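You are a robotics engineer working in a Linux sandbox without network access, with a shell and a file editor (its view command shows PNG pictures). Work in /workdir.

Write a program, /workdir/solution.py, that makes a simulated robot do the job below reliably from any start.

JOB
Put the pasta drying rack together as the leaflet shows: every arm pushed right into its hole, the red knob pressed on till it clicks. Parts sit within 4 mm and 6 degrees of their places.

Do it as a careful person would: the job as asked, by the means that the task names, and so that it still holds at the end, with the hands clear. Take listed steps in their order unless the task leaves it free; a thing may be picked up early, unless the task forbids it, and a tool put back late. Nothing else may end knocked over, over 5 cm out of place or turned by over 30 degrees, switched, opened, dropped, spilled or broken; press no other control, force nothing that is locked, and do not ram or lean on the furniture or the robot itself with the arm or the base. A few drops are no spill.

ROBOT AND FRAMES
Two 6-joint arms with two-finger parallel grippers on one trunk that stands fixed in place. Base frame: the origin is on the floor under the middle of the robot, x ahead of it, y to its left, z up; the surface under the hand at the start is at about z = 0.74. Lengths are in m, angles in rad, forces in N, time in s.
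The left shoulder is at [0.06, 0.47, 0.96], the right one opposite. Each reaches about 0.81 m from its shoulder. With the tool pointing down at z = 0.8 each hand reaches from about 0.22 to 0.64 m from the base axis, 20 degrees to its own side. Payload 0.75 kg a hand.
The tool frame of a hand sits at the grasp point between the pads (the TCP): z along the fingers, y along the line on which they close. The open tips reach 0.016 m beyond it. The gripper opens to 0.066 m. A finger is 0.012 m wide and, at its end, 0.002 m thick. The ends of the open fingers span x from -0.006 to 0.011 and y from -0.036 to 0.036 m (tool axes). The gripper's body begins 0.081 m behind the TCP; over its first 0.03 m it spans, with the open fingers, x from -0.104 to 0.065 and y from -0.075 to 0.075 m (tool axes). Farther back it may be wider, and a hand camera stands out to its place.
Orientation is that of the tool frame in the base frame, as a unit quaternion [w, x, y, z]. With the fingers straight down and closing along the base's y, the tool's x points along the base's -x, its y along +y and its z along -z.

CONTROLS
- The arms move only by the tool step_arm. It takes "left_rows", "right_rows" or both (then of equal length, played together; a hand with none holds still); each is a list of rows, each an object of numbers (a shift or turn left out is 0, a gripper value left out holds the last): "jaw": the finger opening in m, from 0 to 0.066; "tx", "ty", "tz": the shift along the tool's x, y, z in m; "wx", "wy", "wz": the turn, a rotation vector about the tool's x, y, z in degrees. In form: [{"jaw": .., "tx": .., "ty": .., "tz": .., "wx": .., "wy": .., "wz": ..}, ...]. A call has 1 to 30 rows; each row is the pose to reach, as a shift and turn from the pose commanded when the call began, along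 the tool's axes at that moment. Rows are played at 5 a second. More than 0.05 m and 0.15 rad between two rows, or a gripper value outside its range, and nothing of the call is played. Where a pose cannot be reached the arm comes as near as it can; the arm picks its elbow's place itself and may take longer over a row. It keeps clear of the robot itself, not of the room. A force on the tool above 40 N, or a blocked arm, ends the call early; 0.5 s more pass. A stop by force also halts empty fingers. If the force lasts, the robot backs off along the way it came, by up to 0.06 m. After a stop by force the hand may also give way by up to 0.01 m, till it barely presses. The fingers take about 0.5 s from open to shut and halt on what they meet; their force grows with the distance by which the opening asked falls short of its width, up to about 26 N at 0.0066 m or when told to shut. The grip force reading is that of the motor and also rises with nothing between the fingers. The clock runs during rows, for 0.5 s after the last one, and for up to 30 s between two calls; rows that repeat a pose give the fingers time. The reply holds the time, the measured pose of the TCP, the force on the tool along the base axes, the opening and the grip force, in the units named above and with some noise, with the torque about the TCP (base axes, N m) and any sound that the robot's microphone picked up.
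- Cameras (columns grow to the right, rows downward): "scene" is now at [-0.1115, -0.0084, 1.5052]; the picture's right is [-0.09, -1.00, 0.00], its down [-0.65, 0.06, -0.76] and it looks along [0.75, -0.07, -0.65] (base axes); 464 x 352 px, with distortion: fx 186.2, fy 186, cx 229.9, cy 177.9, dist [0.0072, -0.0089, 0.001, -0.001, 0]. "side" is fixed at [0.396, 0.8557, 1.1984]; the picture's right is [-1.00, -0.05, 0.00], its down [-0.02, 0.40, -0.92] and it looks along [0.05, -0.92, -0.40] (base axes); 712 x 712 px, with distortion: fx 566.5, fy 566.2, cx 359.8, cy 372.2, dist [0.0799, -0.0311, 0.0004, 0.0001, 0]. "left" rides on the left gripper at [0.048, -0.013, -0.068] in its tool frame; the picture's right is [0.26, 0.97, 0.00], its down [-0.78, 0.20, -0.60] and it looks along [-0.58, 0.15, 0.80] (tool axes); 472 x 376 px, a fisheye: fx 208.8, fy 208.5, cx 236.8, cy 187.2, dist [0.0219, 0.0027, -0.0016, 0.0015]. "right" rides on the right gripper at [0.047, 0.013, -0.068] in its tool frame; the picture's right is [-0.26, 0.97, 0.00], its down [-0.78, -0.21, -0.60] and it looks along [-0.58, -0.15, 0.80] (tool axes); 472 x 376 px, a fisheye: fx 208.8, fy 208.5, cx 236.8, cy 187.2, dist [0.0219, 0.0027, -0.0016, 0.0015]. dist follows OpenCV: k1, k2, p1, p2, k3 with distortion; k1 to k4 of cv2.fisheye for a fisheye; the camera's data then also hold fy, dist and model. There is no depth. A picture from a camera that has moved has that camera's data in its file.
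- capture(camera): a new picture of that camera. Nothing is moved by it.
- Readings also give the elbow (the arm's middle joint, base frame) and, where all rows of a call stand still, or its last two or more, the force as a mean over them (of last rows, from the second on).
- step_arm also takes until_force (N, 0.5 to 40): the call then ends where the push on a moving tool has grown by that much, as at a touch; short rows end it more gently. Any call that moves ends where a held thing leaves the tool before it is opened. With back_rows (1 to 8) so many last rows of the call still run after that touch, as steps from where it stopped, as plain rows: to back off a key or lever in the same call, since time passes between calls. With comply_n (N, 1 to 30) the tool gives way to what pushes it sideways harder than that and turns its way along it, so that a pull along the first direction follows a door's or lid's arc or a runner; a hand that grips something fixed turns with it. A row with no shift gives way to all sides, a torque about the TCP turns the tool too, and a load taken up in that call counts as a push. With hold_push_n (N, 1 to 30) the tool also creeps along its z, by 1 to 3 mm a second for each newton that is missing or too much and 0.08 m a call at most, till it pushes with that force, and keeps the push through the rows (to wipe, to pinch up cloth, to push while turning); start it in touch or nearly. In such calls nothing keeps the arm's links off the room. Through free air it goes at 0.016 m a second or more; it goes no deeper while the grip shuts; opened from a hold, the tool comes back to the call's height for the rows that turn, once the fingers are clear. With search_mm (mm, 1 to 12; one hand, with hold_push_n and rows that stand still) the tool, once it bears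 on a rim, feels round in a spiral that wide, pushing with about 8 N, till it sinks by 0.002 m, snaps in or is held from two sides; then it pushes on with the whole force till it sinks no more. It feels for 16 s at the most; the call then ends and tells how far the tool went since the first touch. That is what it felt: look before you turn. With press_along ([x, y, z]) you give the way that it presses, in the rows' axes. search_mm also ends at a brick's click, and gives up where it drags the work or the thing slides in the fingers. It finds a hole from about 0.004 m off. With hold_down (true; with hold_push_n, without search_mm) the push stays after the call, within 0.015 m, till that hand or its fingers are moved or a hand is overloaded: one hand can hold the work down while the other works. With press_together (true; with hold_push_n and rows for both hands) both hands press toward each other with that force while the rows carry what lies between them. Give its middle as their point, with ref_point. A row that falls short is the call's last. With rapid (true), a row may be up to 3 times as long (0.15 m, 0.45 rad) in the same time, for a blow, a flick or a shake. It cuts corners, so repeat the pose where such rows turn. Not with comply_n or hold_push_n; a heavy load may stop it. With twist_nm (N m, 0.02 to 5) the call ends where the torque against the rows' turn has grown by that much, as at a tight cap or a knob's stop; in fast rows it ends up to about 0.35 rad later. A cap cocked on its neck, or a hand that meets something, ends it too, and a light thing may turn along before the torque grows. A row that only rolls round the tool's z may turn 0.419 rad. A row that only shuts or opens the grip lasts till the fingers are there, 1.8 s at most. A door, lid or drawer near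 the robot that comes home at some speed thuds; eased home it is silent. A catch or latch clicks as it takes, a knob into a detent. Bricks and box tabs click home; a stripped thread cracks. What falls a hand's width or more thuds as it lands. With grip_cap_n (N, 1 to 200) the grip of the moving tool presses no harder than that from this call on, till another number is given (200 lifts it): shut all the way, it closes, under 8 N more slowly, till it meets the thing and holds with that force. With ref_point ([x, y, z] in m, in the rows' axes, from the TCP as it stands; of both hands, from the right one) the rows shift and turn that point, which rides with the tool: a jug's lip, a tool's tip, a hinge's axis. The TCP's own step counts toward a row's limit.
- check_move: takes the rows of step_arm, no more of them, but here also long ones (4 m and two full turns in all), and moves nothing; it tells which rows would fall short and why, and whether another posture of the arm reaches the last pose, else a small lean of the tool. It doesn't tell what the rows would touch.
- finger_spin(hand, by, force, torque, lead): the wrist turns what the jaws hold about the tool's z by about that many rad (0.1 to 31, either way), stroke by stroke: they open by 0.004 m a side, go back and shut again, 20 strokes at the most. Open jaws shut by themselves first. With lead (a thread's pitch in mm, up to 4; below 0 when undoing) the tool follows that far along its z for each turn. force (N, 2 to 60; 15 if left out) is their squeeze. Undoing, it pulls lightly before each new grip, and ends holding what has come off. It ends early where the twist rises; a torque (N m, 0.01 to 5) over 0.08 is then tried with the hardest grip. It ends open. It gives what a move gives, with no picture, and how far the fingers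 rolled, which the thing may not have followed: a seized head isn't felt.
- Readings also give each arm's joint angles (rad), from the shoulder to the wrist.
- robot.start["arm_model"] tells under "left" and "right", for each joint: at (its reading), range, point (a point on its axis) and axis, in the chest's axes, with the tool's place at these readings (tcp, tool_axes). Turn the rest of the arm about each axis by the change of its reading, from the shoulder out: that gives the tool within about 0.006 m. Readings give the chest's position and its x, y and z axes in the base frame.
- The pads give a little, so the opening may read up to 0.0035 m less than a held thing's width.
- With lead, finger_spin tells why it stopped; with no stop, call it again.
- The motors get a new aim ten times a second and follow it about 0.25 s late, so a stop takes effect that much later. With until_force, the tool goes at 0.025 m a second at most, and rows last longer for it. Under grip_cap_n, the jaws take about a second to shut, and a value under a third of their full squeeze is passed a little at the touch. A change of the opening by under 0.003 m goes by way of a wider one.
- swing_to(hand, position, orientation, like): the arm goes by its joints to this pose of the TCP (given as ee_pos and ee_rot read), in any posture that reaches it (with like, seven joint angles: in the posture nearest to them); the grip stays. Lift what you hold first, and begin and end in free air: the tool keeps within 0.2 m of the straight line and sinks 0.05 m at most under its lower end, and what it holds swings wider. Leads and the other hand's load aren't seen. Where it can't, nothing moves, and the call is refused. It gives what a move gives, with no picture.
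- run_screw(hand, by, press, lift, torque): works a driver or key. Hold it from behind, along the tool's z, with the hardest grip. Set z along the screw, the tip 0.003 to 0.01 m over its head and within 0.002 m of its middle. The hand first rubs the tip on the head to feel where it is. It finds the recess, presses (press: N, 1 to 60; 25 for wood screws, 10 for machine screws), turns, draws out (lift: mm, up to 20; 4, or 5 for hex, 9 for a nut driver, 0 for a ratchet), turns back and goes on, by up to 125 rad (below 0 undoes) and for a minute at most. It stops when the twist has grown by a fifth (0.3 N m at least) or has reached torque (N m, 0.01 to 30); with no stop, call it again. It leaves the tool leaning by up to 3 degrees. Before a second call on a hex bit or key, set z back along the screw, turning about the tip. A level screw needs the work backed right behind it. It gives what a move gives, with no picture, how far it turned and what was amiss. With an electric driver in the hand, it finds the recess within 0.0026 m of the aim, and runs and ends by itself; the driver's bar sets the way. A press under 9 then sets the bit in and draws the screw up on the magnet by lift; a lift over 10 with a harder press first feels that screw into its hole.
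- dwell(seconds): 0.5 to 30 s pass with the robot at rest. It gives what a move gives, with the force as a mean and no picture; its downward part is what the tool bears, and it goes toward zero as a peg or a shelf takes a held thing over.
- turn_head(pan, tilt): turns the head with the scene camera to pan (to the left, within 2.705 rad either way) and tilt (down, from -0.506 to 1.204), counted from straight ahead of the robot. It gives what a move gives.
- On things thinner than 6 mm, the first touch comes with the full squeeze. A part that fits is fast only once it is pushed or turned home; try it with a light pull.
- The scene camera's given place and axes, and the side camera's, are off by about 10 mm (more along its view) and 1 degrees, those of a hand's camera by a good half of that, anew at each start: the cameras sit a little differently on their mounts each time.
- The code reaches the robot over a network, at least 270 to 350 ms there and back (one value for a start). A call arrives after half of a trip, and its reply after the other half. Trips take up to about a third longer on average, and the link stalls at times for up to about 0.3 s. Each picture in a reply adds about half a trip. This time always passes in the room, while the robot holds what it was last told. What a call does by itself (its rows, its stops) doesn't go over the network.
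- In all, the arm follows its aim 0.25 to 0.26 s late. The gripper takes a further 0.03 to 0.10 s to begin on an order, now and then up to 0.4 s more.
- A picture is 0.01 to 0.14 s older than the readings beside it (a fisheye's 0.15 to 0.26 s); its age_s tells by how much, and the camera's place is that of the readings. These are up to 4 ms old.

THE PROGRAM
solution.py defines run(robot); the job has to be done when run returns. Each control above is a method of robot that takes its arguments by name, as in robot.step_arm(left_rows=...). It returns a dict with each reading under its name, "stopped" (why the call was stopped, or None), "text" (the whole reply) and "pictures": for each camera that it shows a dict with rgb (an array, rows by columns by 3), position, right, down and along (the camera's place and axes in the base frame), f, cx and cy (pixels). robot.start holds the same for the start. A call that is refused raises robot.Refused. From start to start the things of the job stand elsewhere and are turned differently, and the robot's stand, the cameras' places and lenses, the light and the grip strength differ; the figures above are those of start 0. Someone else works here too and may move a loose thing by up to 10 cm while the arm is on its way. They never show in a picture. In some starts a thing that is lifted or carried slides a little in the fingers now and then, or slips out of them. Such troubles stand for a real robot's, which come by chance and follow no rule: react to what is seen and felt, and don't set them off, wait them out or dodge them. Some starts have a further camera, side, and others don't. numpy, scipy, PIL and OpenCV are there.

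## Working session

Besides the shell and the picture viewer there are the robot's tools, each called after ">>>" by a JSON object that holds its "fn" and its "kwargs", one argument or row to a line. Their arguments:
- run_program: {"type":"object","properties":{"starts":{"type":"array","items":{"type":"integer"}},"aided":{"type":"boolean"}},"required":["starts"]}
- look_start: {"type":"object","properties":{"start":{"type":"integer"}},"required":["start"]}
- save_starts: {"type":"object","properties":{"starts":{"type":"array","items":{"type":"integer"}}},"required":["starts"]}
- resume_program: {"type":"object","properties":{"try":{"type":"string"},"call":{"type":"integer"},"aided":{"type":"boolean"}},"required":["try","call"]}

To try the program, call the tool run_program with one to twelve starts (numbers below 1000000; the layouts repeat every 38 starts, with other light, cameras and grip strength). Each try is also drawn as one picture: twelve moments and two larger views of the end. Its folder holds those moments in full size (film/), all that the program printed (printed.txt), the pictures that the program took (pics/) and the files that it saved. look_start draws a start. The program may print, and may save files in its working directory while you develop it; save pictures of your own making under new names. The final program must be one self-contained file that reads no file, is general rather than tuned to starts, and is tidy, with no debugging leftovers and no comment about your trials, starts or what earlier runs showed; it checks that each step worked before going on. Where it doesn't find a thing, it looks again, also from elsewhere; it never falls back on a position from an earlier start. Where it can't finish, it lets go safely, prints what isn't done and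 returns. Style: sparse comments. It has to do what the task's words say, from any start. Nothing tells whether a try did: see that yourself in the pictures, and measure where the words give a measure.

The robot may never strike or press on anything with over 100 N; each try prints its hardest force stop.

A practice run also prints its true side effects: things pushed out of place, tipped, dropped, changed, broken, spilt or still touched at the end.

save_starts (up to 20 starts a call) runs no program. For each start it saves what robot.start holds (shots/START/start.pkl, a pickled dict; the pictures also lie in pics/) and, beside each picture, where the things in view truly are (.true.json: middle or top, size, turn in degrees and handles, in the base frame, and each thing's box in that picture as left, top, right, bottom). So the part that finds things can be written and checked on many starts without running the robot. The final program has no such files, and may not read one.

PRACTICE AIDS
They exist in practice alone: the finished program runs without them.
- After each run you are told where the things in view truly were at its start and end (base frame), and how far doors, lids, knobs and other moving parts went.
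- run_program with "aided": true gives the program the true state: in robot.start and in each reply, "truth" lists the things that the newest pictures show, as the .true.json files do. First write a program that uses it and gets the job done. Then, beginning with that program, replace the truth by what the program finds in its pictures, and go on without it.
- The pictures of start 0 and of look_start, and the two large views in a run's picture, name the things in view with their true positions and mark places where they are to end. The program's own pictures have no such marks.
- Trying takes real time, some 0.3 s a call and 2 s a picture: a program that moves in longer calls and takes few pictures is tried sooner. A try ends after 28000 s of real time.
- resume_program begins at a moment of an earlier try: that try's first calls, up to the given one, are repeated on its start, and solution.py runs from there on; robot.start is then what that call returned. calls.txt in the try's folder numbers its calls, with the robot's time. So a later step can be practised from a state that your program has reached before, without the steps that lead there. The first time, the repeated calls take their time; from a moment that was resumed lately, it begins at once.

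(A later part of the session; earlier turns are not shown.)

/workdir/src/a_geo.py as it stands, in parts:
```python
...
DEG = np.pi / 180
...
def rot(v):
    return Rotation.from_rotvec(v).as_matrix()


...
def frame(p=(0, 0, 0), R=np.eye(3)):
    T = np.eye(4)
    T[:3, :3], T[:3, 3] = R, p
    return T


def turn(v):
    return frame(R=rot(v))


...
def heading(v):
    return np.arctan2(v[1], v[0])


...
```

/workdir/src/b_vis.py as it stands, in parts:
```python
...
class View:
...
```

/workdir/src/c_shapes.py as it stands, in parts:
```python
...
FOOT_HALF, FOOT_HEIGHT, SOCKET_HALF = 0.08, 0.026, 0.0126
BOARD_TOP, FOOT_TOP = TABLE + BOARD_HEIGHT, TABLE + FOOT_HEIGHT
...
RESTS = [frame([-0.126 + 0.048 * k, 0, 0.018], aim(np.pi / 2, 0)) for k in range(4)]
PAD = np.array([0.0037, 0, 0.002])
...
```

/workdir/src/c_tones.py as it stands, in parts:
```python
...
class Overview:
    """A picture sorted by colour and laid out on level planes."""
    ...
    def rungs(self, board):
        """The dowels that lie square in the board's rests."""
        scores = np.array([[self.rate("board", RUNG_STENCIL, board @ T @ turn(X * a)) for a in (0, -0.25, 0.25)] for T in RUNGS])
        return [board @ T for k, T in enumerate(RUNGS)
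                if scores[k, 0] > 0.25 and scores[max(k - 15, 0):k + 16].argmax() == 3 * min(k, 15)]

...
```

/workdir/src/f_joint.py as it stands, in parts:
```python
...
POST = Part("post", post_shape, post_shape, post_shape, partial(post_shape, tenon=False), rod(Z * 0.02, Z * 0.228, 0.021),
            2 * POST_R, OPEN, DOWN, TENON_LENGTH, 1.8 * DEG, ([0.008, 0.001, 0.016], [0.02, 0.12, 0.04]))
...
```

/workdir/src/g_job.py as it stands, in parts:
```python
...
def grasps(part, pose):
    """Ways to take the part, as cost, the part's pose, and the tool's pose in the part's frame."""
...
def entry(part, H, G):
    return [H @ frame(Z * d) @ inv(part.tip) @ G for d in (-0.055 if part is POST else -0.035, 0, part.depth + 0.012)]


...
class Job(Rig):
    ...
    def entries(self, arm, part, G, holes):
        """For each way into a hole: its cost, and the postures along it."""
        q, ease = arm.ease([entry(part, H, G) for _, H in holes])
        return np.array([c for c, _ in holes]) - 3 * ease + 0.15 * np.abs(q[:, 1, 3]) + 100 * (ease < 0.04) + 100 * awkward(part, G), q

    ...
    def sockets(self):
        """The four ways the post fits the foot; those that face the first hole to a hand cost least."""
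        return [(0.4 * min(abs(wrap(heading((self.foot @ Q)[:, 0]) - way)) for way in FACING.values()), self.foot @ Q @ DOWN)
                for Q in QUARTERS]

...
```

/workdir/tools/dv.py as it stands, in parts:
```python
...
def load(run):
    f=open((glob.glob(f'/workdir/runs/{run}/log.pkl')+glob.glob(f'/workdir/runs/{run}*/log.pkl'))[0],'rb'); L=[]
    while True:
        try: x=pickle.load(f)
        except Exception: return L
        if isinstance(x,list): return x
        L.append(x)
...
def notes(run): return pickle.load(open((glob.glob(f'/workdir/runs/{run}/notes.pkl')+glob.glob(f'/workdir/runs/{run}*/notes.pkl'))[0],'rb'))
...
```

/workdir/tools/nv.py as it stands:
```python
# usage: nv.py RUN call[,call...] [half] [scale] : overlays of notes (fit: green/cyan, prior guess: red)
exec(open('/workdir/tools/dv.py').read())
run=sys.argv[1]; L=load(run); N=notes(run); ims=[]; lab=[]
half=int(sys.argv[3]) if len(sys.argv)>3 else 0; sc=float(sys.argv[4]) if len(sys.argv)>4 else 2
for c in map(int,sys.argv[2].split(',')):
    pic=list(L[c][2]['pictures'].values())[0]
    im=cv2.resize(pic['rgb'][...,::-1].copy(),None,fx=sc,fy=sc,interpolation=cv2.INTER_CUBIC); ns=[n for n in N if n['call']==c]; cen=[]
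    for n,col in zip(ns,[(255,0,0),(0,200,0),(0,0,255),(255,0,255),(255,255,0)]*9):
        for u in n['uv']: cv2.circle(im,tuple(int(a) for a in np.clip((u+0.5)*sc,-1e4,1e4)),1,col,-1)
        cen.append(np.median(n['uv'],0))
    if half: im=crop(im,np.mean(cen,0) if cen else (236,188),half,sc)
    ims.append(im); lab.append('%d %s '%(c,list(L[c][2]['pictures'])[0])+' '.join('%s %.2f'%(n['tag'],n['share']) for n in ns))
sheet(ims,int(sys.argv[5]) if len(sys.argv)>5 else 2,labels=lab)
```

```bash
cd /workdir && sed -n '/STEP set_post/,/STEP set_dowel/p' runs/047_start113/dev.txt | head -30; cat > tmp/t21.py <<'E'
exec(open('/workdir/tools/dv.py').read())
L=load('051_start151'); N=notes('051_start151')
for n in N:
    if n['tag']=='post': print(n['call'],n['T'][:3,3],n['prior'][:3,3],n['share'])
print([t for t in L[52][2]['truth'] if 'post' in t['name']])
class R: 
    start=L[54][2]
    class Refused(Exception): pass
j=Job(R); j.foot=frame([0.484,0,FOOT_TOP],rot(Z*56*DEG))
j.slabs=[(j.foot,(FOOT_HALF,FOOT_HALF))]
for T in [n['T'] for n in N if n['tag']=='post'][:1]:
  for arm in j.arms:
    options=list(grasps(POST,T))
    q,ease=arm.ease([[T@G@frame(-Z*0.04),T@G,frame(Z*0.05)@T@G] for _,T,G in options])
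    print(arm.side,ease.max(),(ease>0.04).sum())
    for k in np.flatnonzero(ease>0):
        print(k//24,k%24,ease[k].round(3),j.entries(arm,POST,options[k][2],j.sockets())[0].round(1))
E
python tmp/t21.py
```

```text
  46 STEP set_post ()
  49 MOVED rack foot [ 0.556 -0.019  0.753] [ 0.483 -0.002  0.753] 0
  49 SURVEY t=75 real=69 foot [ 0.488 -0.008] [([0.483, -0.002, 0.753], 145.0, 0)] {'arm': 8, 'knob': 3, 'post': 3} {}
  52    see post 0.79 2 [43.4 -6.7 -0.8  0.3 -0.6  0.7]
  57    see post 0.87 0 [-6.2 -0.8 -0.4  0.1  1.4 -0.7]
  62   gripped left post 0.0389 [-0.2 -0.   0.8 -0.4 -0.1  0.2]
  64    see held post 0.83 0 [ 1.9  1.7  0.5  0.4 -0.6  0.4]
  67    see foot 0.79 0 [ 3.5  2.3  0.   0.4  0.2 -2.1]
  67     foot [ 0.4889 -0.0039] 55 [([0.483, -0.002, 0.753], 145.0, 0)]
  68 NOTE swing_to ['stopped (left hand): the force on the tool passed its limit at 40 N (the readings are from after the stop); the commanded pose is now the measured one']
  69 TROUBLE Trouble('the left arm was stopped on its way: stopped (left hand): the force on the tool passed its limit at 40 N (the readings are from after the stop); the commanded pose is now the measured one') [('set_post', 1500), ('bring', 1435), ('travel', 874)]
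  70 NOTE step_arm ['stopped in row 3 (left hand): the force on the tool passed its limit at 40 N (the readings are from after the stop); the commanded pose is now the measured one']
  73 NOTE swing_to ['stopped (left hand): the force on the tool passed its limit at 40 N (the readings are from after the stop); the commanded pose is now the measured one']
  74 TROUBLE Trouble('the left arm was stopped on its way: stopped (left hand): the force on the tool passed its limit at 40 N (the readings are from after the stop); the commanded pose is now the measured one') [('set_post', 1498), ('g', 1747), ('survey', 1249), ('park', 1205), ('travel', 874)]
  75 NOTE step_arm ['stopped in row 3 (left hand): the force on the tool passed its limit at 40 N (the readings are from after the stop); the commanded pose is now the measured one']
  78 NOTE swing_to ['stopped (left hand): the force on the tool passed its limit at 40 N (the readings are from after the stop); the commanded pose is now the measured one']
  79 TROUBLE Trouble('the left arm was stopped on its way: stopped (left hand): the force on the tool passed its limit at 40 N (the readings are from after the stop); the commanded pose is now the measured one') [('set_post', 1498), ('g', 1747), ('survey', 1249), ('park', 1205), ('travel', 874)]
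  86 SURVEY t=130 real=127 foot [ 0.488 -0.008] [([0.483, -0.002, 0.753], 145.0, 0)] {'arm': 8, 'knob': 2, 'post': 0} {}
  89    see foot 0.77 0 [ 3.4  2.1  0.2  0.4  0.3 -2.2]
  89     foot [ 0.4891 -0.0041] 55 [([0.483, -0.002, 0.753], 145.0, 0)]
  93    wider held post 0.72 0.72 23.6 27.9 [ 73.3   8.6  18.1   3.4 -22.5  -4. ] [ 73.2   8.5  18.1   3.4 -22.4  -4. ]
  93    see held post 0.72 8 [ 73.3   8.6  18.1   3.4 -22.5  -4. ]
  94    see post 0.78 1 [ 6.4  1.7  4.2 -2.1 -0.6  2. ]
  94      cmp 0.76 0.78 [ 73.8  -3.5 -76.9   0.4  22.4   2.6] sd [0.8 3.4 1.1 1.5 0.5] read [ 69.   -2.5 -70.4   2.9  21.8]
  96      cmp 0.71 0.83 [ -2.5   2.1 -11.2   0.9  -0.1   0.6] sd [1.2 2.4 1.7 0.7 0.5] read [  0.8  -3.6 -14.2  -0.1   0.3]
  97       creep [-2.4  0.5 -4.7]
  98       creep [-1.4  0.7 -1.8]
  99       creep [ 0.1  0.7 -2.1]
 100       creep [0.9 1.1 1.6]
 101       creep [1.1 0.8 4.7]
55 [0.783  0.1462 0.7561] [0.748 0.144 0.743] 0.8861350293347382
55 [0.7786 0.1491 0.7582] [0.7796 0.1483 0.7583] 0.6775265384163829
63 [0.7776 0.1444 0.743 ] [0.648 0.128 0.743] 0.8564981264332907
63 [0.7779 0.1446 0.7424] [0.7778 0.1446 0.7426] 0.7690639188521575
74 [0.7807 0.1481 0.7466] [0.748 0.144 0.743] 0.8542982503729496
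74 [0.779  0.1496 0.7429] [0.7793 0.1494 0.743 ] 0.7949594787499602
85 [0.779  0.1441 0.745 ] [0.64  0.124 0.743] 0.812223007777971
85 [0.7794 0.1438 0.7443] [0.7792 0.1438 0.7446] 0.7845801478641063
111 [0.7771 0.1451 0.7418] [0.664 0.172 0.743] 0.8563416529018705
111 [0.7772 0.1455 0.7419] [0.7772 0.1454 0.7418] 0.7746366308815671
[{'name': 'rack post', 'centre': [0.771, 0.147, 0.862], 'size': [0.04, 0.04, 0.245], 'yaw': -28.0, 'tilt': 0, 'foot_top_z': [0.74, 0.985]}]
left 0.04968350175769887 1
5 23 0.05 [101.7 104.5 101.6 101.1]
right -0.894423687634045 0
```

```bash
cd /workdir && cat >> tmp/t21.py <<'E'
arm=j.left
for angle in (95,100,105,110,115):
  for height in (0.2,0.215,0.18):
    T=frame([0.779,0.147,0.743],rot(Z*-28*DEG))
    ways=np.arange(48)*7.5*DEG
    Gs=[frame(Z * height) @ turn(Z * way) @ turn(Y * angle * DEG)@ frame(-PAD - Z * 0.003) for way in ways]
    q,ease=arm.ease([[T@G@frame(-Z*0.04),T@G,frame(Z*0.05)@T@G] for G in Gs])
    k=ease.argmax()
    qq,e=arm.ease([entry(POST,H,Gs[k]) for _,H in j.sockets()])
    print(angle,height,ease[k].round(3),q[k,1].round(2),e.round(2)); print(qq[e.argsort()[-1]].round(2))
E
python tmp/t21.py | tail -64
```

```text
[{'name': 'rack post', 'centre': [0.771, 0.147, 0.862], 'size': [0.04, 0.04, 0.245], 'yaw': -28.0, 'tilt': 0, 'foot_top_z': [0.74, 0.985]}]
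left 0.04968350175769887 1
5 23 0.05 [101.7 104.5 101.6 101.1]
right -0.894423687634045 0
95 0.2 0.083 [ 0.49  1.13  0.66 -2.04  0.29  2.09] [-0.91 -1.29  0.21  0.35]
[[ 1.05  0.53  1.55 -1.99  0.8   2.21]
 [ 1.05  0.63  1.58 -2.1   0.86  2.37]
 [ 1.05  0.7   1.59 -2.15  0.9   2.45]]
95 0.215 0.074 [ 0.49  1.11  0.66 -1.96  0.28  2.  ] [-0.92 -1.3   0.21  0.35]
[[ 1.05  0.51  1.54 -1.95  0.78  2.16]
 [ 1.05  0.6   1.58 -2.07  0.84  2.33]
 [ 1.05  0.66  1.59 -2.12  0.88  2.42]]
95 0.18 0.052 [ 0.49  1.17  0.66 -2.13  0.31  2.18] [-0.9  -1.28  0.18  0.35]
[[ 1.05  0.56  1.57 -2.03  0.82  2.27]
 [ 1.05  0.67  1.59 -2.13  0.88  2.42]
 [ 1.05  0.74  1.59 -2.17  0.92  2.49]]
100 0.2 0.057 [ 0.49  1.13  0.62 -1.55  0.26  1.6 ] [-0.91 -1.29  0.2   0.35]
[[ 1.05  0.51  1.52 -1.83  0.73  2.07]
 [ 1.05  0.6   1.57 -1.97  0.78  2.26]
 [ 1.05  0.66  1.58 -2.04  0.81  2.35]]
100 0.215 0.045 [ 0.49  1.11  0.61 -1.43  0.26  1.48] [-0.92 -1.3   0.18  0.35]
[[ 1.05  0.49  1.5  -1.79  0.72  2.01]
 [ 1.05  0.57  1.56 -1.94  0.76  2.21]
 [ 1.05  0.63  1.57 -2.01  0.79  2.31]]
100 0.18 0.064 [ 0.49  1.16  0.63 -1.69  0.26  1.74] [-0.9  -1.28  0.21  0.35]
[[ 1.05  0.54  1.54 -1.89  0.75  2.14]
 [ 1.05  0.64  1.57 -2.01  0.8   2.32]
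 [ 1.05  0.71  1.58 -2.07  0.83  2.4 ]]
105 0.2 0.019 [ 0.49  1.14  0.53 -0.99  0.3   1.04] [-0.91 -1.28  0.18  0.35]
[[ 1.04  0.49  1.48 -1.65  0.68  1.89]
 [ 1.04  0.58  1.54 -1.82  0.71  2.11]
 [ 1.04  0.64  1.56 -1.9   0.73  2.22]]
105 0.215 0.004 [ 0.49  1.13  0.51 -0.9   0.32  0.94] [-0.93 -1.3   0.16  0.35]
[[ 1.04  0.47  1.46 -1.6   0.68  1.83]
 [ 1.04  0.55  1.53 -1.78  0.7   2.06]
 [ 1.04  0.61  1.55 -1.87  0.72  2.17]]
105 0.18 0.034 [ 0.49  1.17  0.55 -1.12  0.28  1.17] [-0.89 -1.27  0.2   0.35]
[[ 1.04  0.52  1.51 -1.72  0.69  1.98]
 [ 1.04  0.61  1.55 -1.87  0.72  2.18]
 [ 1.04  0.68  1.56 -1.95  0.74  2.28]]
110 0.2 -0.018 [ 0.4   1.14  0.48  0.27  0.31 -0.29] [-0.67 -1.35 -0.14  0.18]
[[ 0.94  0.41  1.57 -1.67  0.33  1.8 ]
 [ 0.94  0.49  1.63 -2.06  0.37  2.22]
 [ 0.94  0.55  1.65 -2.23  0.41  2.39]]
110 0.215 -0.022 [ 0.44  1.14  0.44 -0.23  0.36  0.24] [-0.81 -1.33 -0.02  0.35]
[[ 0.99  0.42  1.49 -1.46  0.5   1.64]
 [ 0.99  0.5   1.56 -1.74  0.5   1.96]
 [ 0.99  0.55  1.59 -1.88  0.52  2.12]]
110 0.18 -0.011 [ 0.48  1.21  0.4  -0.67  0.4   0.72] [-0.89 -1.25  0.17  0.35]
[[ 1.03  0.51  1.46 -1.52  0.65  1.79]
 [ 1.03  0.6   1.52 -1.7   0.66  2.01]
 [ 1.03  0.65  1.53 -1.79  0.67  2.13]]
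115 0.2 -0.066 [ 0.44  1.25  0.2  -0.14  0.56  0.16] [-0.78 -1.29 -0.02  0.32]
[[ 0.98  0.44  1.45 -1.25  0.49  1.44]
 [ 0.98  0.51  1.53 -1.53  0.47  1.76]
 [ 0.98  0.56  1.56 -1.69  0.47  1.94]]
115 0.215 -0.085 [ 0.44  1.23  0.2  -0.14  0.58  0.15] [-0.8  -1.31 -0.05  0.32]
[[ 0.98  0.42  1.43 -1.17  0.51  1.36]
 [ 0.98  0.49  1.51 -1.45  0.47  1.67]
 [ 0.98  0.54  1.55 -1.62  0.47  1.86]]
115 0.18 -0.062 [ 0.44  1.28  0.2  -0.15  0.53  0.17] [-0.76 -1.27  0.    0.32]
[[ 0.98  0.46  1.49 -1.35  0.48  1.56]
 [ 0.98  0.54  1.55 -1.63  0.47  1.87]
 [ 0.98  0.6   1.57 -1.78  0.48  2.04]]
```

```bash
cd /workdir && cat src/c_shapes.py | sed -n 1,60p; grep -n "RESTS" src/*.py; cat exp/chaos.py exp/chaospost.py
```

```text
# ---------------------------------------------------------------- the parts
# Frames: foot at the socket's mouth, post at the tenon's end, knob at the middle of its ball (all z up);
# a dowel (one of the rack's arms) at its middle with z along it; a board at the middle of its top.

TABLE, BOARD_HEIGHT = 0.74, 0.012
FOOT_HALF, FOOT_HEIGHT, SOCKET_HALF = 0.08, 0.026, 0.0126
BOARD_TOP, FOOT_TOP = TABLE + BOARD_HEIGHT, TABLE + FOOT_HEIGHT
POST_R, POST_LENGTH, TENON_HALF, TENON_LENGTH = 0.02, 0.245, 0.011, 0.02
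HOLE_DEPTH = 0.029
DOWEL_R, DOWEL_HALF = 0.006, 0.075
PEG_R, PEG_LENGTH, PEG_END = 0.0049, 0.0118, -0.027
KNOB_PROFILE = np.c_[[0, 12.9, 13.6, 17.5, 17.4, 15.3, 4.2, 0], [-15.2, -15.2, -12, -4.1, 4.7, 8.7, 16, 16]] / 1000
KNOB_RESTS = [aim(way * DEG, (tilt - 90) * DEG) for tilt in (70, 105, 145) for way in range(0, 360, 20)] + [aim(0, np.pi / 2)]
RESTS = [frame([-0.126 + 0.048 * k, 0, 0.018], aim(np.pi / 2, 0)) for k in range(4)]
PAD = np.array([0.0037, 0, 0.002])
QUARTERS = [turn(Z * k * np.pi / 2) for k in range(4)]
SPIRAL = {i: frame(Z * 0.01662 * i, rot(Z * 135 * DEG * i)) for i in range(-3, 8)}
HOLES = [SPIRAL[i] @ frame([POST_R, 0, 0.1049], aim(np.pi, 0)) for i in range(8)]
BORE = arc(0.006, 0.003, 0, np.pi, 16, 1)


def countersink():
    out, depth = BORE[:, 6:], np.zeros(len(BORE))
    for _ in range(8):
        P = out * (0.0084 - 0.8 * depth)[:, None] + np.outer(depth, Z)
        depth = POST_R - np.sqrt(POST_R ** 2 - P[:, 1] ** 2)
    return np.c_[P, unit(np.roll(P, -1, 0) - np.roll(P, 1, 0)), out * (out[:, :1] < 0)]


RIM = countersink()


def fingers_shape(width):
    E = []
    for side in ([1, 1, 1], [1, -1, 1]):
        tip = np.array([PAD[0], width / 2, 0.016])
        for a, b, bright in (([-4.2, 0, 0], [4.2, 0, 0], Z), ([-5.5, 0, -1.5], [-10.6, 0, -30], -X),
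                             ([5.6, 0, -1.5], [12.5, 8.5, -30], X)):
            E.append(line((tip + np.array(a) / 1000) * side, (tip + np.array(b) / 1000) * side, 12, bright))
    return lambda eye: np.vstack(E)


def finger_hulls(tool, width):
    P = np.array([[-5.3, 0, 16], [5.3, 0, 16], [-5.3, 2, 16], [5.3, 2, 16], [-20, 2.5, -65], [22, 14, -37],
                  [24, 28, -40], [-24, 28, -40], [20, 10, -70], [20, 28, -70]]) / 1000 + [PAD[0], width / 2, 0]
    P = np.array([a + (b - a) * t for a in P for b in P for t in (0, 0.25, 0.5)])
    rail = [[0.015, y, z] for y in (-0.015, 0.015) for z in (-0.073, -0.1)]
    return [apply(tool, points) for points in (P, P * [1, -1, 1], rail)]


def outline(half_x, half_y, r):
    E = []
    for k, Q in enumerate(QUARTERS):
        a, b = (half_y, half_x) if k % 2 else (half_x, half_y)
        E += [moved(Q, line([a, r - b, 0], [a, b - r, 0], 10, X)),
              moved(Q @ frame([a - r, b - r, 0]), arc(r, 0, np.pi / 4, np.pi / 4, 4, 1))]
    return np.vstack(E)


def slab(eye, E, height):
src/b_vis.py:213:        lying = best_fit(self.refine(shape, frame(T[:3, 3], R), spread(0.003, [0.15, 0.15, 0.01])) for R in KNOB_RESTS)
src/c_shapes.py:13:KNOB_RESTS = [aim(way * DEG, (tilt - 90) * DEG) for tilt in (70, 105, 145) for way in range(0, 360, 20)] + [aim(0, np.pi / 2)]
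src/c_shapes.py:14:RESTS = [frame([-0.126 + 0.048 * k, 0, 0.018], aim(np.pi / 2, 0)) for k in range(4)]
src/g_job.py:315:        rests = [board @ rest @ end for board, _ in self.slabs[1:] for rest in RESTS for end in (np.eye(4), DOWN)]
# post and three dowels, with drops and swings put in on purpose
import zlib
def main(r):
    rng=np.random.default_rng(zlib.crc32(r.start['pictures']['scene']['rgb'].tobytes())); j=Job(r); todo=[]
    def before_bring(s,arm,holes,*a):
        if todo and todo[0]=='drop':
            todo.pop(0); c,q=s.entries(arm,arm.part,inv(arm.held),holes())
            route=find_path(arm,arm.q,q[c.argmin(),0],lambda q:j.room(arm,q,arm.width,arm.load))
            path=[q for a,b in zip(route,route[1:]) for q in steps(a,b,0.1)]; n=int(rng.integers(len(path)))
            for q in path[:n+1][::-1][::4][::-1]: arm.sweep(q)
            say('DROP at',arm.pose[:3,3]); arm.grip(min(arm.width+0.012,OPEN)); arm.slide(arm.pose@frame(-Z*.03)); arm.grip(0); raise Trouble('dropped')
    def after_grip(o,s,arm,part,*a):
        if todo and todo[0]=='swing' and part is DOWEL:
            todo.pop(0); a=rng.uniform(30,125-np.arccos(o[2,2])/DEG); say('SWING %.0f'%a); arm.grip(.02)
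            with suppress(Trouble): arm.slide(*[arm.pose@swung(np.eye(4),-t*DEG) for t in np.linspace(0,a,8)])
            arm.grip(0)
    hook(Job,'bring',None,before_bring); hook(Job,'close_on',after_grip)
    A=list(j.agenda().values())
    try:
        for s in A[:3]: j.attempt(s)
        if POSTDROP: todo.append('drop')
        j.attempt(A[3])
        for s,t in zip(A[4:],() if POSTDROP else ('drop','swing','drop')): todo[:]=[t]; j.attempt(s)
    except Trouble as t: print('GAVE UP',t)
    j.attempt(j.stand_clear); j.survey()
POSTDROP=0
# post and three dowels, with drops and swings put in on purpose
import zlib
def main(r):
    rng=np.random.default_rng(zlib.crc32(r.start['pictures']['scene']['rgb'].tobytes())); j=Job(r); todo=[]
    def before_bring(s,arm,holes,*a):
        if todo and todo[0]=='drop':
            todo.pop(0); c,q=s.entries(arm,arm.part,inv(arm.held),holes())
            route=find_path(arm,arm.q,q[c.argmin(),0],lambda q:j.room(arm,q,arm.width,arm.load))
            path=[q for a,b in zip(route,route[1:]) for q in steps(a,b,0.1)]; n=int(rng.integers(len(path)))
            for q in path[:n+1][::-1][::4][::-1]: arm.sweep(q)
            say('DROP at',arm.pose[:3,3]); arm.grip(min(arm.width+0.012,OPEN)); arm.slide(arm.pose@frame(-Z*.03)); arm.grip(0); raise Trouble('dropped')
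    def after_grip(o,s,arm,part,*a):
        if todo and todo[0]=='swing' and part is DOWEL:
            todo.pop(0); a=rng.uniform(30,125-np.arccos(o[2,2])/DEG); say('SWING %.0f'%a); arm.grip(.02)
            with suppress(Trouble): arm.slide(*[arm.pose@swung(np.eye(4),-t*DEG) for t in np.linspace(0,a,8)])
            arm.grip(0)
    hook(Job,'bring',None,before_bring); hook(Job,'close_on',after_grip)
    A=list(j.agenda().values())
    try:
        for s in A[:3]: j.attempt(s)
        if POSTDROP: todo.append('drop')
        j.attempt(A[3])
        for s,t in zip(A[4:],() if POSTDROP else ('drop','swing','drop')): todo[:]=[t]; j.attempt(s)
    except Trouble as t: print('GAVE UP',t)
    j.attempt(j.stand_clear); j.survey()
POSTDROP=1
```

```bash
cd /workdir && sed -n '/^ 29[0-9] /,/^ 347 /p' runs/051_start146/dev.txt | cut -c1-220; cat > tmp/t22.py <<'E'
exec(open('/workdir/tools/dv.py').read())
L=load(sys.argv[1]); a,b=int(sys.argv[2]),int(sys.argv[3])
for i in range(a,b):
    n,k,o=L[i]
    if n=='capture' and 'scene' in o['pictures']:
        print(i,[(t['name'],t['centre'],t['yaw']) for t in o['truth'] if 'post' not in t['name'] and 'knob' not in t['name']])
        sc=Overview(View(o['pictures']['scene']))
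        for B in sc.boards: print('  board',B[:3,3],heading(B[:,0])/DEG,[ (B@r)[:2,3] for r in RESTS],[T[:2,3] for T in sc.rungs(B)])
E
python tmp/t22.py 051_start146 280 335; grep errors runs/051_start146/dev.txt
```

```text
 295   turned [ 0.4581 -0.0035] 126 [([0.456, -0.002, 0.867], 128.0, 0)] [([0.456, -0.002, 0.753], 128.0, 0)]
 298   place [0.46 0.  ] [ 0.456 -0.012]
 302    see arm 0.90 0 [ 1.2 -4.5  2.1  1.7 -0.1 -0.4]
 304    see arm 0.93 0 [-0.6  0.7 -0.2 -0.   0.2  0.2]
 310   gripped right arm 0.0106 [ 0.  -0.  -0.9 -0.  -0.  -0.2]
 310 SWING 46
 315    wider held arm 0.49 0.92 3.5 8.3 [  7.    0.4   1.6  -1.4 -44.1   0. ] [ 1.1 -1.6 -2.6  0.5 -0.2 -0. ]
 315    see held arm 0.92 5 [  7.    0.4   1.6  -1.4 -44.1   0. ]
 315 TROUBLE Stuck('the arm sits badly in the fingers') [('set_dowel', 1818), ('insert_dowel', 1769)]
 317    see held arm 0.91 0 [-0.1  0.  -0.   0.2 -0.2  0. ]
 327 PUT BACK
 330 SURVEY t=485 real=364 foot [ 0.464 -0.004] [([0.456, -0.002, 0.753], 128.0, 0)] {'post': 0, 'arm': 7, 'knob': 1, 'stray arm': 0} {0: 28.6}
 330   STRAYS [] [(' arm', [0.276, -0.27, 0.758], 89.0)]
 330   place [0.46 0.  ] [ 0.464 -0.004]
 333    see arm 0.81 7 [21.6  2.1  1.4  2.1  4.  -0.3]
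 336    see arm 0.83 0 [-2.7  0.1 -2.2 -0.2 -0.4  0.1]
 340 NOTE step_arm ['stopped in row 2 (right hand): the force on the tool passed its limit at 46 N (the readings are from after the stop); the commanded pose is now the measured one']
 341 TROUBLE Trouble('the right arm was stopped: stopped in row 2 (right hand): the force on the tool passed its limit at 46 N (the readings are from after the stop); the commanded pose is now the measured one') [('set_d
 347 SURVEY t=508 real=381 foot [ 0.464 -0.004] [([0.456, -0.002, 0.753], 128.0, 0)] {'post': 0, 'arm': 7, 'knob': 1, 'stray arm': 0} {0: 28.6}
330 [('rack foot', [0.456, -0.002, 0.753], 128.0), ('drying arm', [0.416, 0.051, 0.848], 128.0), ('drying arm', [0.276, -0.27, 0.758], 89.0), ('drying arm', [0.348, 0.327, 0.77], -90.0), ('drying arm', [0.35, -0.27, 0.77], -90.0), ('drying arm', [0.395, 0.33, 0.77], -90.0), ('drying arm', [0.398, -0.27, 0.77], -90.0), ('drying arm', [0.443, 0.33, 0.77], -90.0), ('drying arm', [0.446, -0.27, 0.77], -90.0), ('drying board', [0.425, 0.33, 0.756], -90.0), ('drying board', [0.427, -0.27, 0.754], -90.0)]
  board [0.436 0.34  0.752] 0.0 [array([0.31, 0.34]), array([0.358, 0.34 ]), array([0.406, 0.34 ]), array([0.454, 0.34 ])] [array([0.364, 0.34 ]), array([0.414, 0.34 ]), array([0.464, 0.34 ])]
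  board [ 0.424 -0.26   0.752] 0.0 [array([ 0.298, -0.26 ]), array([ 0.346, -0.26 ]), array([ 0.394, -0.26 ]), array([ 0.442, -0.26 ])] [array([ 0.29, -0.26]), array([ 0.37, -0.26]), array([ 0.42, -0.26])]
  39   errors [array([-0.9, -0.2, -0.1,  2. ,  0.2, -2.8]), array([-0.6, -0.2,  0.4, -2.2,  1.3, -2.1])] [-0.0188 -0.0122  0.    ]
```

```bash
cd /workdir && sed -n '/^ 25[0-9] /,/^ 380 /p' runs/051_start150/dev.txt | cut -c1-260 | grep -v "^ ... NOTE" | head -70; cat tmp/t11.py
```

```text
 252    see arm 0.92 0 [ 0.9 -0.3  4.5 -0.5 -0.2 -0. ]
 254    see arm 0.91 0 [-0.8 -1.4 -0.6  0.1  0.5 -0.3]
 260   gripped left arm 0.0104 [ 0.4  0.   0.8 -0.1 -0.   0.1]
 260 SWING 77
 265    wider held arm 0.62 0.74 3.8 15.3 [13.4  1.1 39.3  1.9 61.4 -0.7] [  0.2   0.6 -16.8  -1.8   3.3   0. ]
 265    see held arm 0.74 10 [13.4  1.1 39.3  1.9 61.4 -0.7]
 272 REFUSED swing_to it found no way there; nothing moved
 274 TROUBLE Trouble('the left arm was stopped: stopped in row 24 (left hand): the force on the tool passed its limit at 40 N (the readings are from after the stop); the commanded pose is now the measured one') [('set_dowel', 1818), ('insert_dowel', 1772), ('g
 284 SURVEY t=425 real=328 foot [0.46 0.02] [([0.453, 0.023, 0.753], 147.0, 0)] {'post': 0, 'arm': 5, 'knob': 1, 'stray arm': 3} {0: 29.3, 16: -336.7}
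 284   STRAYS [([0.34, -0.196], 104), ([0.324, -0.136], 108), ([0.456, -0.088], 172)] [(' arm', [0.324, -0.186, 0.765], -83.0)]
 291 REFUSED swing_to it found no way there; nothing moved
 293 TROUBLE Trouble('the left arm was stopped: stopped in row 9 (left hand): the force on the tool passed its limit at 45 N (the readings are from after the stop); the commanded pose is now the measured one') [('set_dowel', 1818), ('insert_dowel', 1772), ('g'
 304 SURVEY t=457 real=350 foot [0.46 0.02] [([0.453, 0.023, 0.753], 147.0, 0)] {'post': 0, 'arm': 5, 'knob': 1, 'stray arm': 2} {0: 29.3, 17: -336.4}
 304   STRAYS [([0.344, -0.216], 104), ([0.332, -0.156], 108)] [(' arm', [0.324, -0.186, 0.765], -83.0)]
 311 REFUSED swing_to it found no way there; nothing moved
 313 TROUBLE Trouble('the left arm was stopped: stopped in row 9 (left hand): the force on the tool passed its limit at 40 N (the readings are from after the stop); the commanded pose is now the measured one') [('set_dowel', 1818), ('insert_dowel', 1772), ('g'
 323 SURVEY t=488 real=372 foot [0.46 0.02] [([0.453, 0.023, 0.753], 147.0, 0)] {'post': 0, 'arm': 5, 'knob': 1, 'stray arm': 3} {0: 29.3, 17: -334.3}
 323   STRAYS [([0.344, -0.216], 104), ([0.332, -0.156], 108), ([0.456, -0.084], 164)] [(' arm', [0.324, -0.186, 0.765], -83.0)]
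 330 REFUSED swing_to it found no way there; nothing moved
 332 TROUBLE Trouble('the left arm was stopped: stopped in row 9 (left hand): the force on the tool passed its limit at 40 N (the readings are from after the stop); the commanded pose is now the measured one') [('set_dowel', 1818), ('insert_dowel', 1772), ('g'
 335    see held arm 0.67 3 [-3.3  1.  14.8 -0.8 -1.6 -0. ]
 346 PUT BACK
 353 SURVEY t=539 real=407 foot [0.46 0.02] [([0.453, 0.023, 0.753], 147.0, 0)] {'post': 0, 'arm': 5, 'knob': 1, 'stray arm': 4} {0: 29.3}
 353   STRAYS [([0.34, -0.196], 104), ([0.324, -0.136], 108), ([0.432, 0.36], 88), ([0.456, -0.084], 164)] [(' arm', [0.324, -0.186, 0.765], -83.0)]
 357    see stray arm 0.92 2 [-10.6 -10.7  -6.8   8.   -2.8  -1. ]
 359    see stray arm 0.97 0 [-0.9  2.3 -0.9  0.2 -2.4  0.1]
 360    see stray arm 0.95 0 [-1.1  2.3 -0.  -0.  -0.9  0.5]
 366   gripped right stray arm 0.0104 [ 0.6 -0.  -0.1 -0.1  0.   0.1]
 368    see held stray arm 0.85 1 [-1.8  0.7  0.1  0.8 -1.   0. ]
 369    see held stray arm 0.89 0 [ 0.2  0.1  0.   0.1 -0.2  0. ]
 377 PUT BACK
 380 SURVEY t=577 real=437 foot [0.46 0.02] [([0.453, 0.023, 0.753], 147.0, 0)] {'post': 0, 'arm': 6, 'knob': 1, 'stray arm': 1} {0: 29.3}
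exec(open('/workdir/tools/dv.py').read())
run=sys.argv[1]; L=load(run); side=sys.argv[4]; C=Chain(side)
for i in range(int(sys.argv[2]),int(sys.argv[3])):
    n,k,o=L[i]
    if n=='capture':
        print(i,'capture',k['camera'],[(t['centre'],t['yaw'],t['tilt']) for t in o.get('truth',[]) if t['name']=='drying arm' and t['centre'][2]>.775]); continue
    if 'left_ee_pos' not in o: continue
    q=np.delete(o[side+'_joint angles'],2); T=tool(o,side)
    print(i,n,k.get('hand','') or [a for a in k if 'rows' in a],round(o['t'],1),np.round(o[side+'_ee_pos'],3),T[:3,2].round(2),q.round(2),o[side+'_wrist_force'],o[side+'_width'],o[side+'_grasp_force'],k.get('grip_cap_n',''),'STOP' if o['stopped'] else '')
```

```bash
cd /workdir && python tmp/t11.py 051_start150 260 296 left | cut -c1-230; python tools/nv.py 051_start150 265 2>&1 | tail -3
```

```text
260 step_arm ['left_rows'] 377.4 [0.448 0.391 0.774] [-0.    0.72 -0.7 ] [ 0.52  0.75  1.66 -0.71  1.28 -0.63] [-3.5, 1.7, 3.0] 0.0104 33.1 200 
261 step_arm ['left_rows'] 379.3 [0.448 0.391 0.774] [-0.    0.72 -0.7 ] [ 0.52  0.75  1.66 -0.71  1.28 -0.63] [0.6, -0.9, -0.2] 0.0194 0.0 200 
262 step_arm ['left_rows'] 386.0 [0.444 0.388 0.776] [-0.03 -0.54 -0.84] [-0.06  0.56  1.93  0.76  0.89 -2.2 ] [-6.9, -1.4, 4.8] 0.0194 0.1  
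263 step_arm ['left_rows'] 387.5 [0.444 0.387 0.776] [-0.04 -0.54 -0.84] [-0.06  0.56  1.93  0.76  0.9  -2.2 ] [-6.0, -1.1, 4.3] 0.0104 32.4 200 
264 step_arm ['left_rows'] 390.1 [0.444 0.387 0.825] [-0.04 -0.54 -0.84] [-0.06  0.44  1.92  0.69  1.   -2.08] [0.0, -0.3, -8.4] 0.0104 33.4  
265 capture left [([0.508, -0.013, 0.848], 147.0, 11), ([0.446, 0.38, 0.821], -90.0, 11)]
266 swing_to right 393.4 [0.445 0.387 0.826] [-0.04 -0.54 -0.84] [-0.06  0.44  1.92  0.69  1.   -2.08] [1.9, 0.2, -7.5] 0.0104 33.3  
267 swing_to right 394.9 [0.445 0.387 0.826] [-0.04 -0.54 -0.84] [-0.06  0.44  1.92  0.69  1.   -2.08] [1.4, 0.0, -7.7] 0.0104 33.2  
268 swing_to right 396.3 [0.446 0.387 0.826] [-0.04 -0.54 -0.84] [-0.06  0.44  1.92  0.69  1.   -2.08] [2.0, 0.4, -7.3] 0.0104 32.5  
269 swing_to right 397.6 [0.446 0.387 0.827] [-0.04 -0.54 -0.84] [-0.06  0.44  1.91  0.69  1.   -2.08] [1.9, 0.2, -6.6] 0.0104 33.4  
270 step_arm ['right_rows'] 399.9 [0.446 0.387 0.827] [-0.04 -0.54 -0.84] [-0.06  0.44  1.91  0.69  1.   -2.08] [3.0, 0.4, -6.4] 0.0104 33.0 200 
271 capture right [([0.508, -0.013, 0.848], 147.0, 11), ([0.448, 0.379, 0.823], -90.0, 11)]
272 swing_to left 402.6 [0.446 0.282 0.935] [-0.14 -0.84 -0.52] [ 0.05  0.4   1.8   1.06  1.35 -1.29] [1.8, -0.2, -7.4] 0.0104 33.0  
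273 step_arm ['left_rows'] 408.9 [0.457 0.19  0.89 ] [ 0.21 -0.91  0.36] [0.27 0.89 1.92 2.15 1.77 0.09] [-3.1, 0.3, 0.0] 0.0104 32.9  STOP
274 swing_to left 409.9 [0.457 0.189 0.89 ] [ 0.21 -0.91  0.36] [0.27 0.89 1.92 2.15 1.76 0.09] [-1.6, 0.0, -0.2] 0.0104 33.1  
275 step_arm ['left_rows'] 411.8 [0.457 0.19  0.93 ] [ 0.21 -0.91  0.36] [0.27 0.77 1.97 2.16 1.73 0.14] [7.3, -1.8, -10.3] 0.0104 33.5  
276 step_arm ['right_rows'] 413.1 [0.456 0.19  0.93 ] [ 0.21 -0.91  0.36] [0.27 0.77 1.97 2.16 1.73 0.14] [7.3, 0.4, -10.3] 0.0104 32.3 200 
277 swing_to left 415.1 [0.302 0.181 1.192] [-0.35 -0.93  0.12] [ 0.32 -0.05  1.94  1.67  1.65  0.16] [6.0, -0.9, -0.5] 0.0104 33.0  
278 swing_to left 417.1 [0.286 0.266 1.099] [-0.09 -0.69 -0.72] [ 0.26 -0.35  1.99  0.78  1.43  0.19] [7.5, -1.7, 3.1] 0.0104 32.4  
279 swing_to left 419.2 [0.325 0.44  1.126] [ 0.55  0.01 -0.84] [ 0.2  -0.65  2.03 -0.13  1.2   0.23] [5.7, -2.5, 5.8] 0.0104 32.7  
280 swing_to right 420.6 [0.325 0.44  1.126] [ 0.55  0.01 -0.84] [ 0.2  -0.65  2.03 -0.13  1.2   0.23] [3.5, -2.4, 5.3] 0.0104 33.1  
281 swing_to right 422.0 [0.325 0.44  1.126] [ 0.55  0.01 -0.84] [ 0.2  -0.65  2.03 -0.13  1.2   0.23] [3.9, -1.5, 5.1] 0.0104 32.4  
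282 swing_to right 423.4 [0.325 0.44  1.126] [ 0.55  0.01 -0.84] [ 0.2  -0.65  2.03 -0.13  1.2   0.23] [3.9, -2.1, 4.5] 0.0104 32.2  
283 swing_to right 425.3 [0.325 0.44  1.126] [ 0.55  0.01 -0.84] [ 0.2  -0.65  2.03 -0.13  1.2   0.23] [4.8, -1.6, 4.2] 0.0104 33.3  
284 capture scene [([0.508, -0.013, 0.848], 147.0, 11), ([0.334, 0.438, 1.124], -1.0, 11)]
285 swing_to right 428.1 [0.325 0.44  1.125] [ 0.55  0.01 -0.84] [ 0.2  -0.65  2.03 -0.13  1.2   0.23] [4.1, -1.1, 2.9] 0.0104 32.8  
286 swing_to right 429.6 [0.325 0.44  1.125] [ 0.55  0.01 -0.84] [ 0.2  -0.66  2.03 -0.13  1.2   0.23] [3.4, -1.7, 2.9] 0.0104 32.7  
287 swing_to right 431.0 [0.325 0.44  1.125] [ 0.55  0.01 -0.84] [ 0.2  -0.66  2.03 -0.13  1.2   0.23] [3.6, -0.1, 1.4] 0.0104 33.0  
288 swing_to right 432.2 [0.325 0.44  1.125] [ 0.55  0.01 -0.84] [ 0.2  -0.66  2.03 -0.13  1.2   0.23] [3.5, -1.1, 2.4] 0.0104 33.0  
289 capture right [([0.508, -0.013, 0.848], 147.0, 11), ([0.334, 0.438, 1.123], -1.0, 11)]
290 swing_to left 435.1 [0.452 0.401 1.028] [ 0.25 -0.49 -0.84] [-0.08 -0.03  1.82  0.58  1.18  0.12] [-8.8, -1.2, -2.2] 0.0104 33.0  
291 swing_to left 437.1 [0.419 0.227 0.946] [-0.19 -0.96 -0.22] [0.13 0.46 1.89 1.37 1.46 0.18] [-0.1, 0.3, 3.3] 0.0104 32.7  
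292 step_arm ['left_rows'] 440.3 [0.442 0.185 0.888] [ 0.16 -0.93  0.32] [0.27 0.87 1.95 2.09 1.75 0.28] [1.4, -0.3, -1.6] 0.0104 32.9  STOP
293 swing_to left 441.4 [0.442 0.185 0.888] [ 0.16 -0.93  0.32] [0.27 0.87 1.95 2.09 1.75 0.28] [-2.0, 1.0, 0.0] 0.0104 32.6  
294 step_arm ['left_rows'] 443.0 [0.44  0.185 0.927] [ 0.16 -0.93  0.32] [0.27 0.74 2.   2.1  1.71 0.34] [7.4, -0.9, -10.8] 0.0104 33.3  
295 step_arm ['right_rows'] 444.3 [0.44  0.186 0.927] [ 0.16 -0.93  0.32] [0.27 0.74 2.   2.1  1.71 0.34] [7.0, -1.2, -10.5] 0.0104 33.4 200 
```

```bash
cd /workdir && python tools/nv.py 051_start150 265,335 470 2 2; cat tools/nv.py; cat tmp/t19.py
```

```text
# usage: nv.py RUN call[,call...] [half] [scale] : overlays of notes (fit: green/cyan, prior guess: red)
exec(open('/workdir/tools/dv.py').read())
run=sys.argv[1]; L=load(run); N=notes(run); ims=[]; lab=[]
half=int(sys.argv[3]) if len(sys.argv)>3 else 0; sc=float(sys.argv[4]) if len(sys.argv)>4 else 2
for c in map(int,sys.argv[2].split(',')):
    pic=list(L[c][2]['pictures'].values())[0]
    im=cv2.resize(pic['rgb'][...,::-1].copy(),None,fx=sc,fy=sc,interpolation=cv2.INTER_CUBIC); ns=[n for n in N if n['call']==c]; cen=[]
    for n,col in zip(ns,[(255,0,0),(0,200,0),(0,0,255),(255,0,255),(255,255,0)]*9):
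        for u in n['uv']: cv2.circle(im,tuple(int(a) for a in np.clip((u+0.5)*sc,-1e4,1e4)),1,col,-1)
        cen.append(np.median(n['uv'],0))
    if half: im=crop(im,np.mean(cen,0) if cen else (236,188),half,sc)
    ims.append(im); lab.append('%d %s '%(c,list(L[c][2]['pictures'])[0])+' '.join('%s %.2f'%(n['tag'],n['share']) for n in ns))
sheet(ims,int(sys.argv[5]) if len(sys.argv)>5 else 2,labels=lab)
exec(open('/workdir/tools/dv.py').read())
import types
ims=[];lab=[];n=0
for d in sorted(glob.glob('runs/04[679]_*')):
    N=[x for x in notes(d[5:]) if x['tag'].startswith('held') and x['share']<.66 and 'prior' in x]
    if not N: continue
    L=load(d[5:]); st=pickle.loads(list(pickle.load(open(d+'/states.pkl','rb')).values())[-1])[2]
    for x in N[:int(sys.argv[1]) if '132' not in d else 9]:
        part={'held arm':DOWEL,'held post':POST,'held knob':KNOB}[x['tag']]
        if part is KNOB and d<'runs/048': continue
        side=list(L[x['call']][2]['pictures'])[0]; mount=st['arms'][side=='right']['mount']
        w=[o for _,_,o in L[:x['call']] if 'left_ee_pos' in o][-1][side+'_width']
        v=View(L[x['call']][2]['pictures'][side],x['cam']); v.tool=v.pose@inv(mount); v=v.without(finger_hulls(v.tool,w))
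        held=inv(v.tool)@x['prior']; arm=types.SimpleNamespace(look=lambda:v,held=held,part=part)
        try: _,f=felt(arm); r='%.2f %.0f swing %.0f'%(f.share,f.score,rotvec(between(held[:3,2],arm.held[:3,2]))[1]/DEG)
        except Unseen: r='unseen'; f=None
        print(d[5:],x['call'],x['tag'],'%.2f ->'%x['share'],r)
        if '132' in d: ims.append(draw(v,[(part.shape,f.pose)] if f else [],1)); lab.append(r)
sheet(ims,3,labels=lab)
```

View /workdir/tmp/a.png

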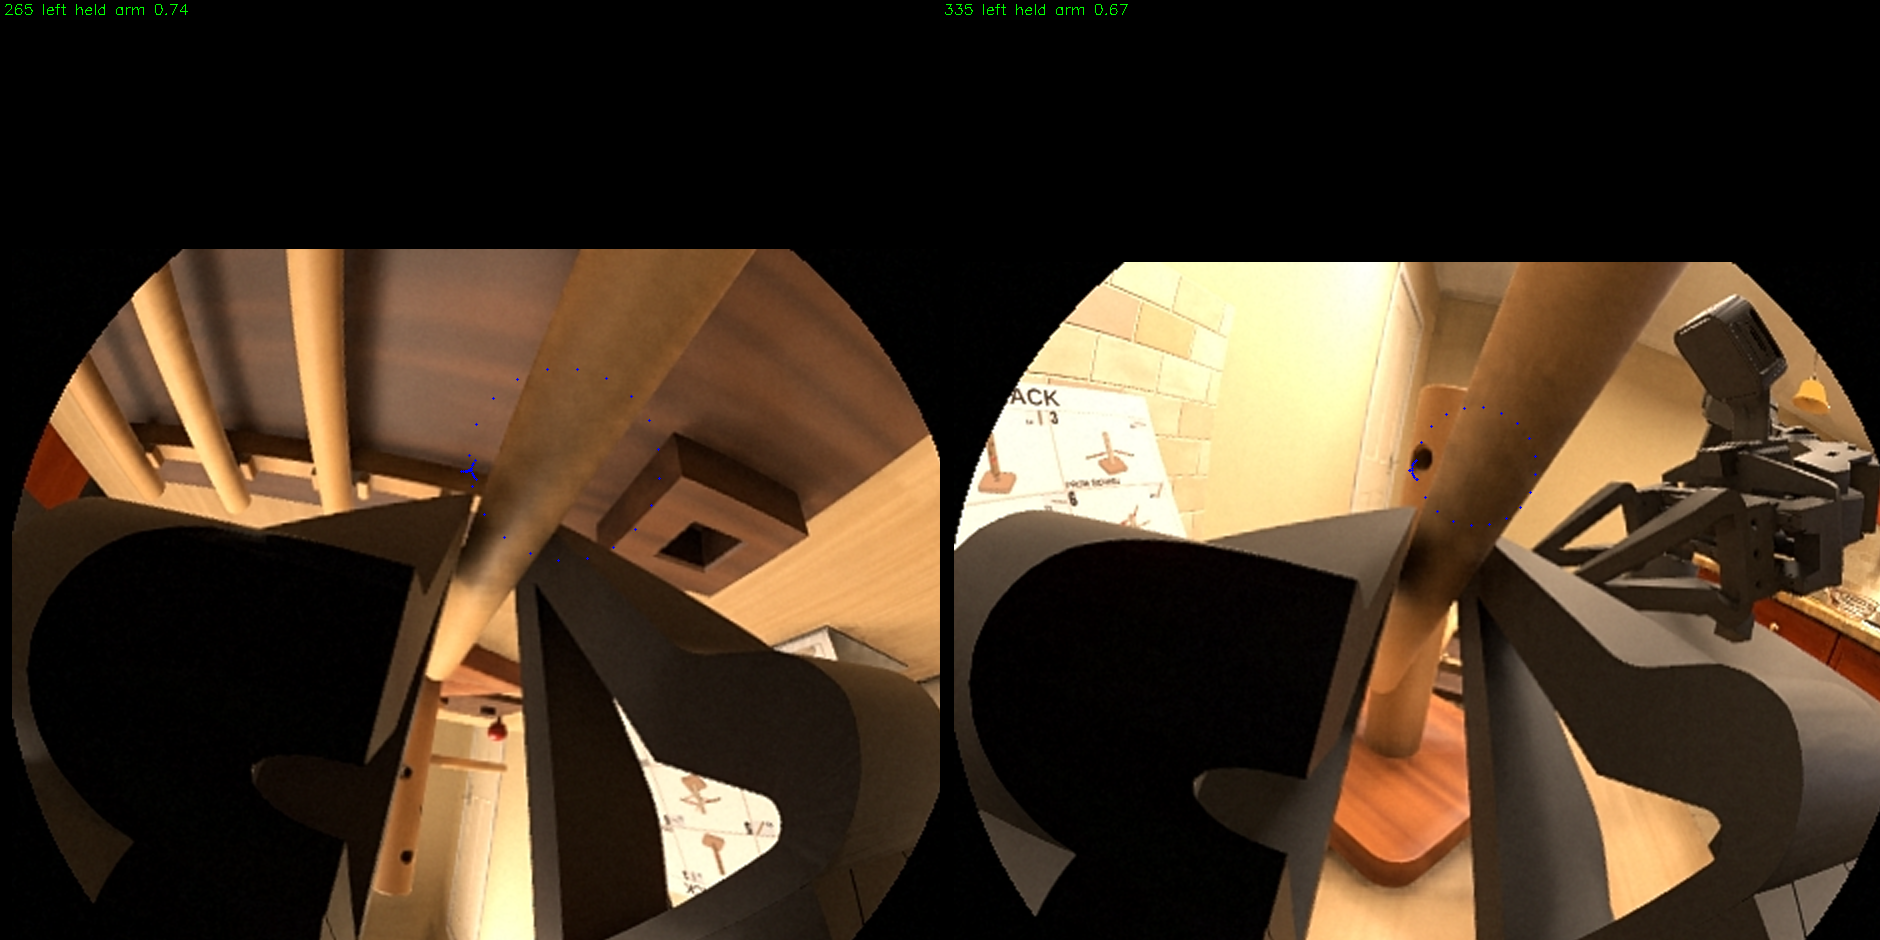

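```bash
cd /workdir && cat > tmp/t23.py <<'E'
exec(open('/workdir/tools/dv.py').read())
zs=[]
for d in sorted(glob.glob('runs/04[679]_*')+glob.glob('runs/051*')):
    N=notes(d[5:]); z=[x['T'][2,3] for x in N if x['tag']=='arm' and x['T'][2,3]<.8 and 'prior' in x]
    if z: zs+=z; print(d[5:],len(z),np.round([min(z),np.median(z),max(z)],4))
print(np.percentile(zs,[0,1,5,25,50,75,95,99,100]))
E
python tmp/t23.py; cat tools/sub.py
```

```text
046_start76 24 [0.7663 0.7702 0.7713]
046_start77 27 [0.7687 0.77   0.7714]
046_start78 24 [0.7695 0.7708 0.7718]
046_start79 24 [0.7705 0.7715 0.7735]
046_start80 24 [0.77   0.7717 0.7729]
046_start81 24 [0.7666 0.7691 0.7702]
046_start82 24 [0.7691 0.7715 0.7732]
046_start83 24 [0.7678 0.7709 0.7724]
046_start84 24 [0.7667 0.7694 0.7716]
046_start85 24 [0.768  0.7701 0.7714]
046_start86 24 [0.7699 0.7711 0.7721]
046_start87 24 [0.7689 0.7697 0.7712]
047_start100 24 [0.7696 0.7712 0.7731]
047_start102 24 [0.7695 0.7708 0.7723]
047_start103 24 [0.7687 0.7699 0.7714]
047_start104 24 [0.769  0.7706 0.7717]
047_start105 24 [0.7675 0.7706 0.7727]
047_start106 24 [0.7676 0.7688 0.7707]
047_start107 24 [0.7692 0.7709 0.7738]
047_start108 24 [0.7672 0.7697 0.7713]
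047_start109 24 [0.7687 0.7696 0.7714]
047_start110 24 [0.7701 0.7713 0.7738]
047_start111 21 [0.7695 0.7705 0.7714]
047_start113 24 [0.7686 0.7706 0.7714]
049_start126 24 [0.7687 0.77   0.7704]
049_start127 24 [0.7687 0.7701 0.7709]
049_start128 24 [0.7688 0.7693 0.7698]
049_start129 26 [0.7574 0.7695 0.78  ]
049_start130 24 [0.7696 0.7704 0.7715]
049_start131 24 [0.77   0.7706 0.7725]
049_start132 39 [0.7642 0.7707 0.7736]
049_start133 24 [0.7676 0.7693 0.7711]
049_start134 24 [0.7644 0.7709 0.7717]
049_start135 24 [0.7697 0.7707 0.7727]
049_start136 24 [0.7686 0.7697 0.771 ]
049_start137 24 [0.7684 0.7697 0.7713]
051_start146 24 [0.7484 0.7699 0.7747]
051_start147 18 [0.7689 0.7699 0.7741]
051_start148 21 [0.7591 0.7708 0.772 ]
051_start149 21 [0.7576 0.7703 0.7717]
051_start150 18 [0.758  0.7702 0.7713]
[0.7484 0.7594 0.7685 0.7695 0.7703 0.771  0.7724 0.7737 0.78  ]
def sub(f,a,b,n=1):
    f='/workdir/'+f; s=open(f).read(); assert s.count(a)>=1,(f,a); assert n==0 or s.count(a)==n,(f,a,s.count(a)); open(f,'w').write(s.replace(a,b))
def cut(f,a,b,new):
    f='/workdir/'+f; s=open(f).read(); i=s.index(a); j=len(s) if b is None else s.index(b,i+1); open(f,'w').write(s[:i]+new+s[j:])
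```

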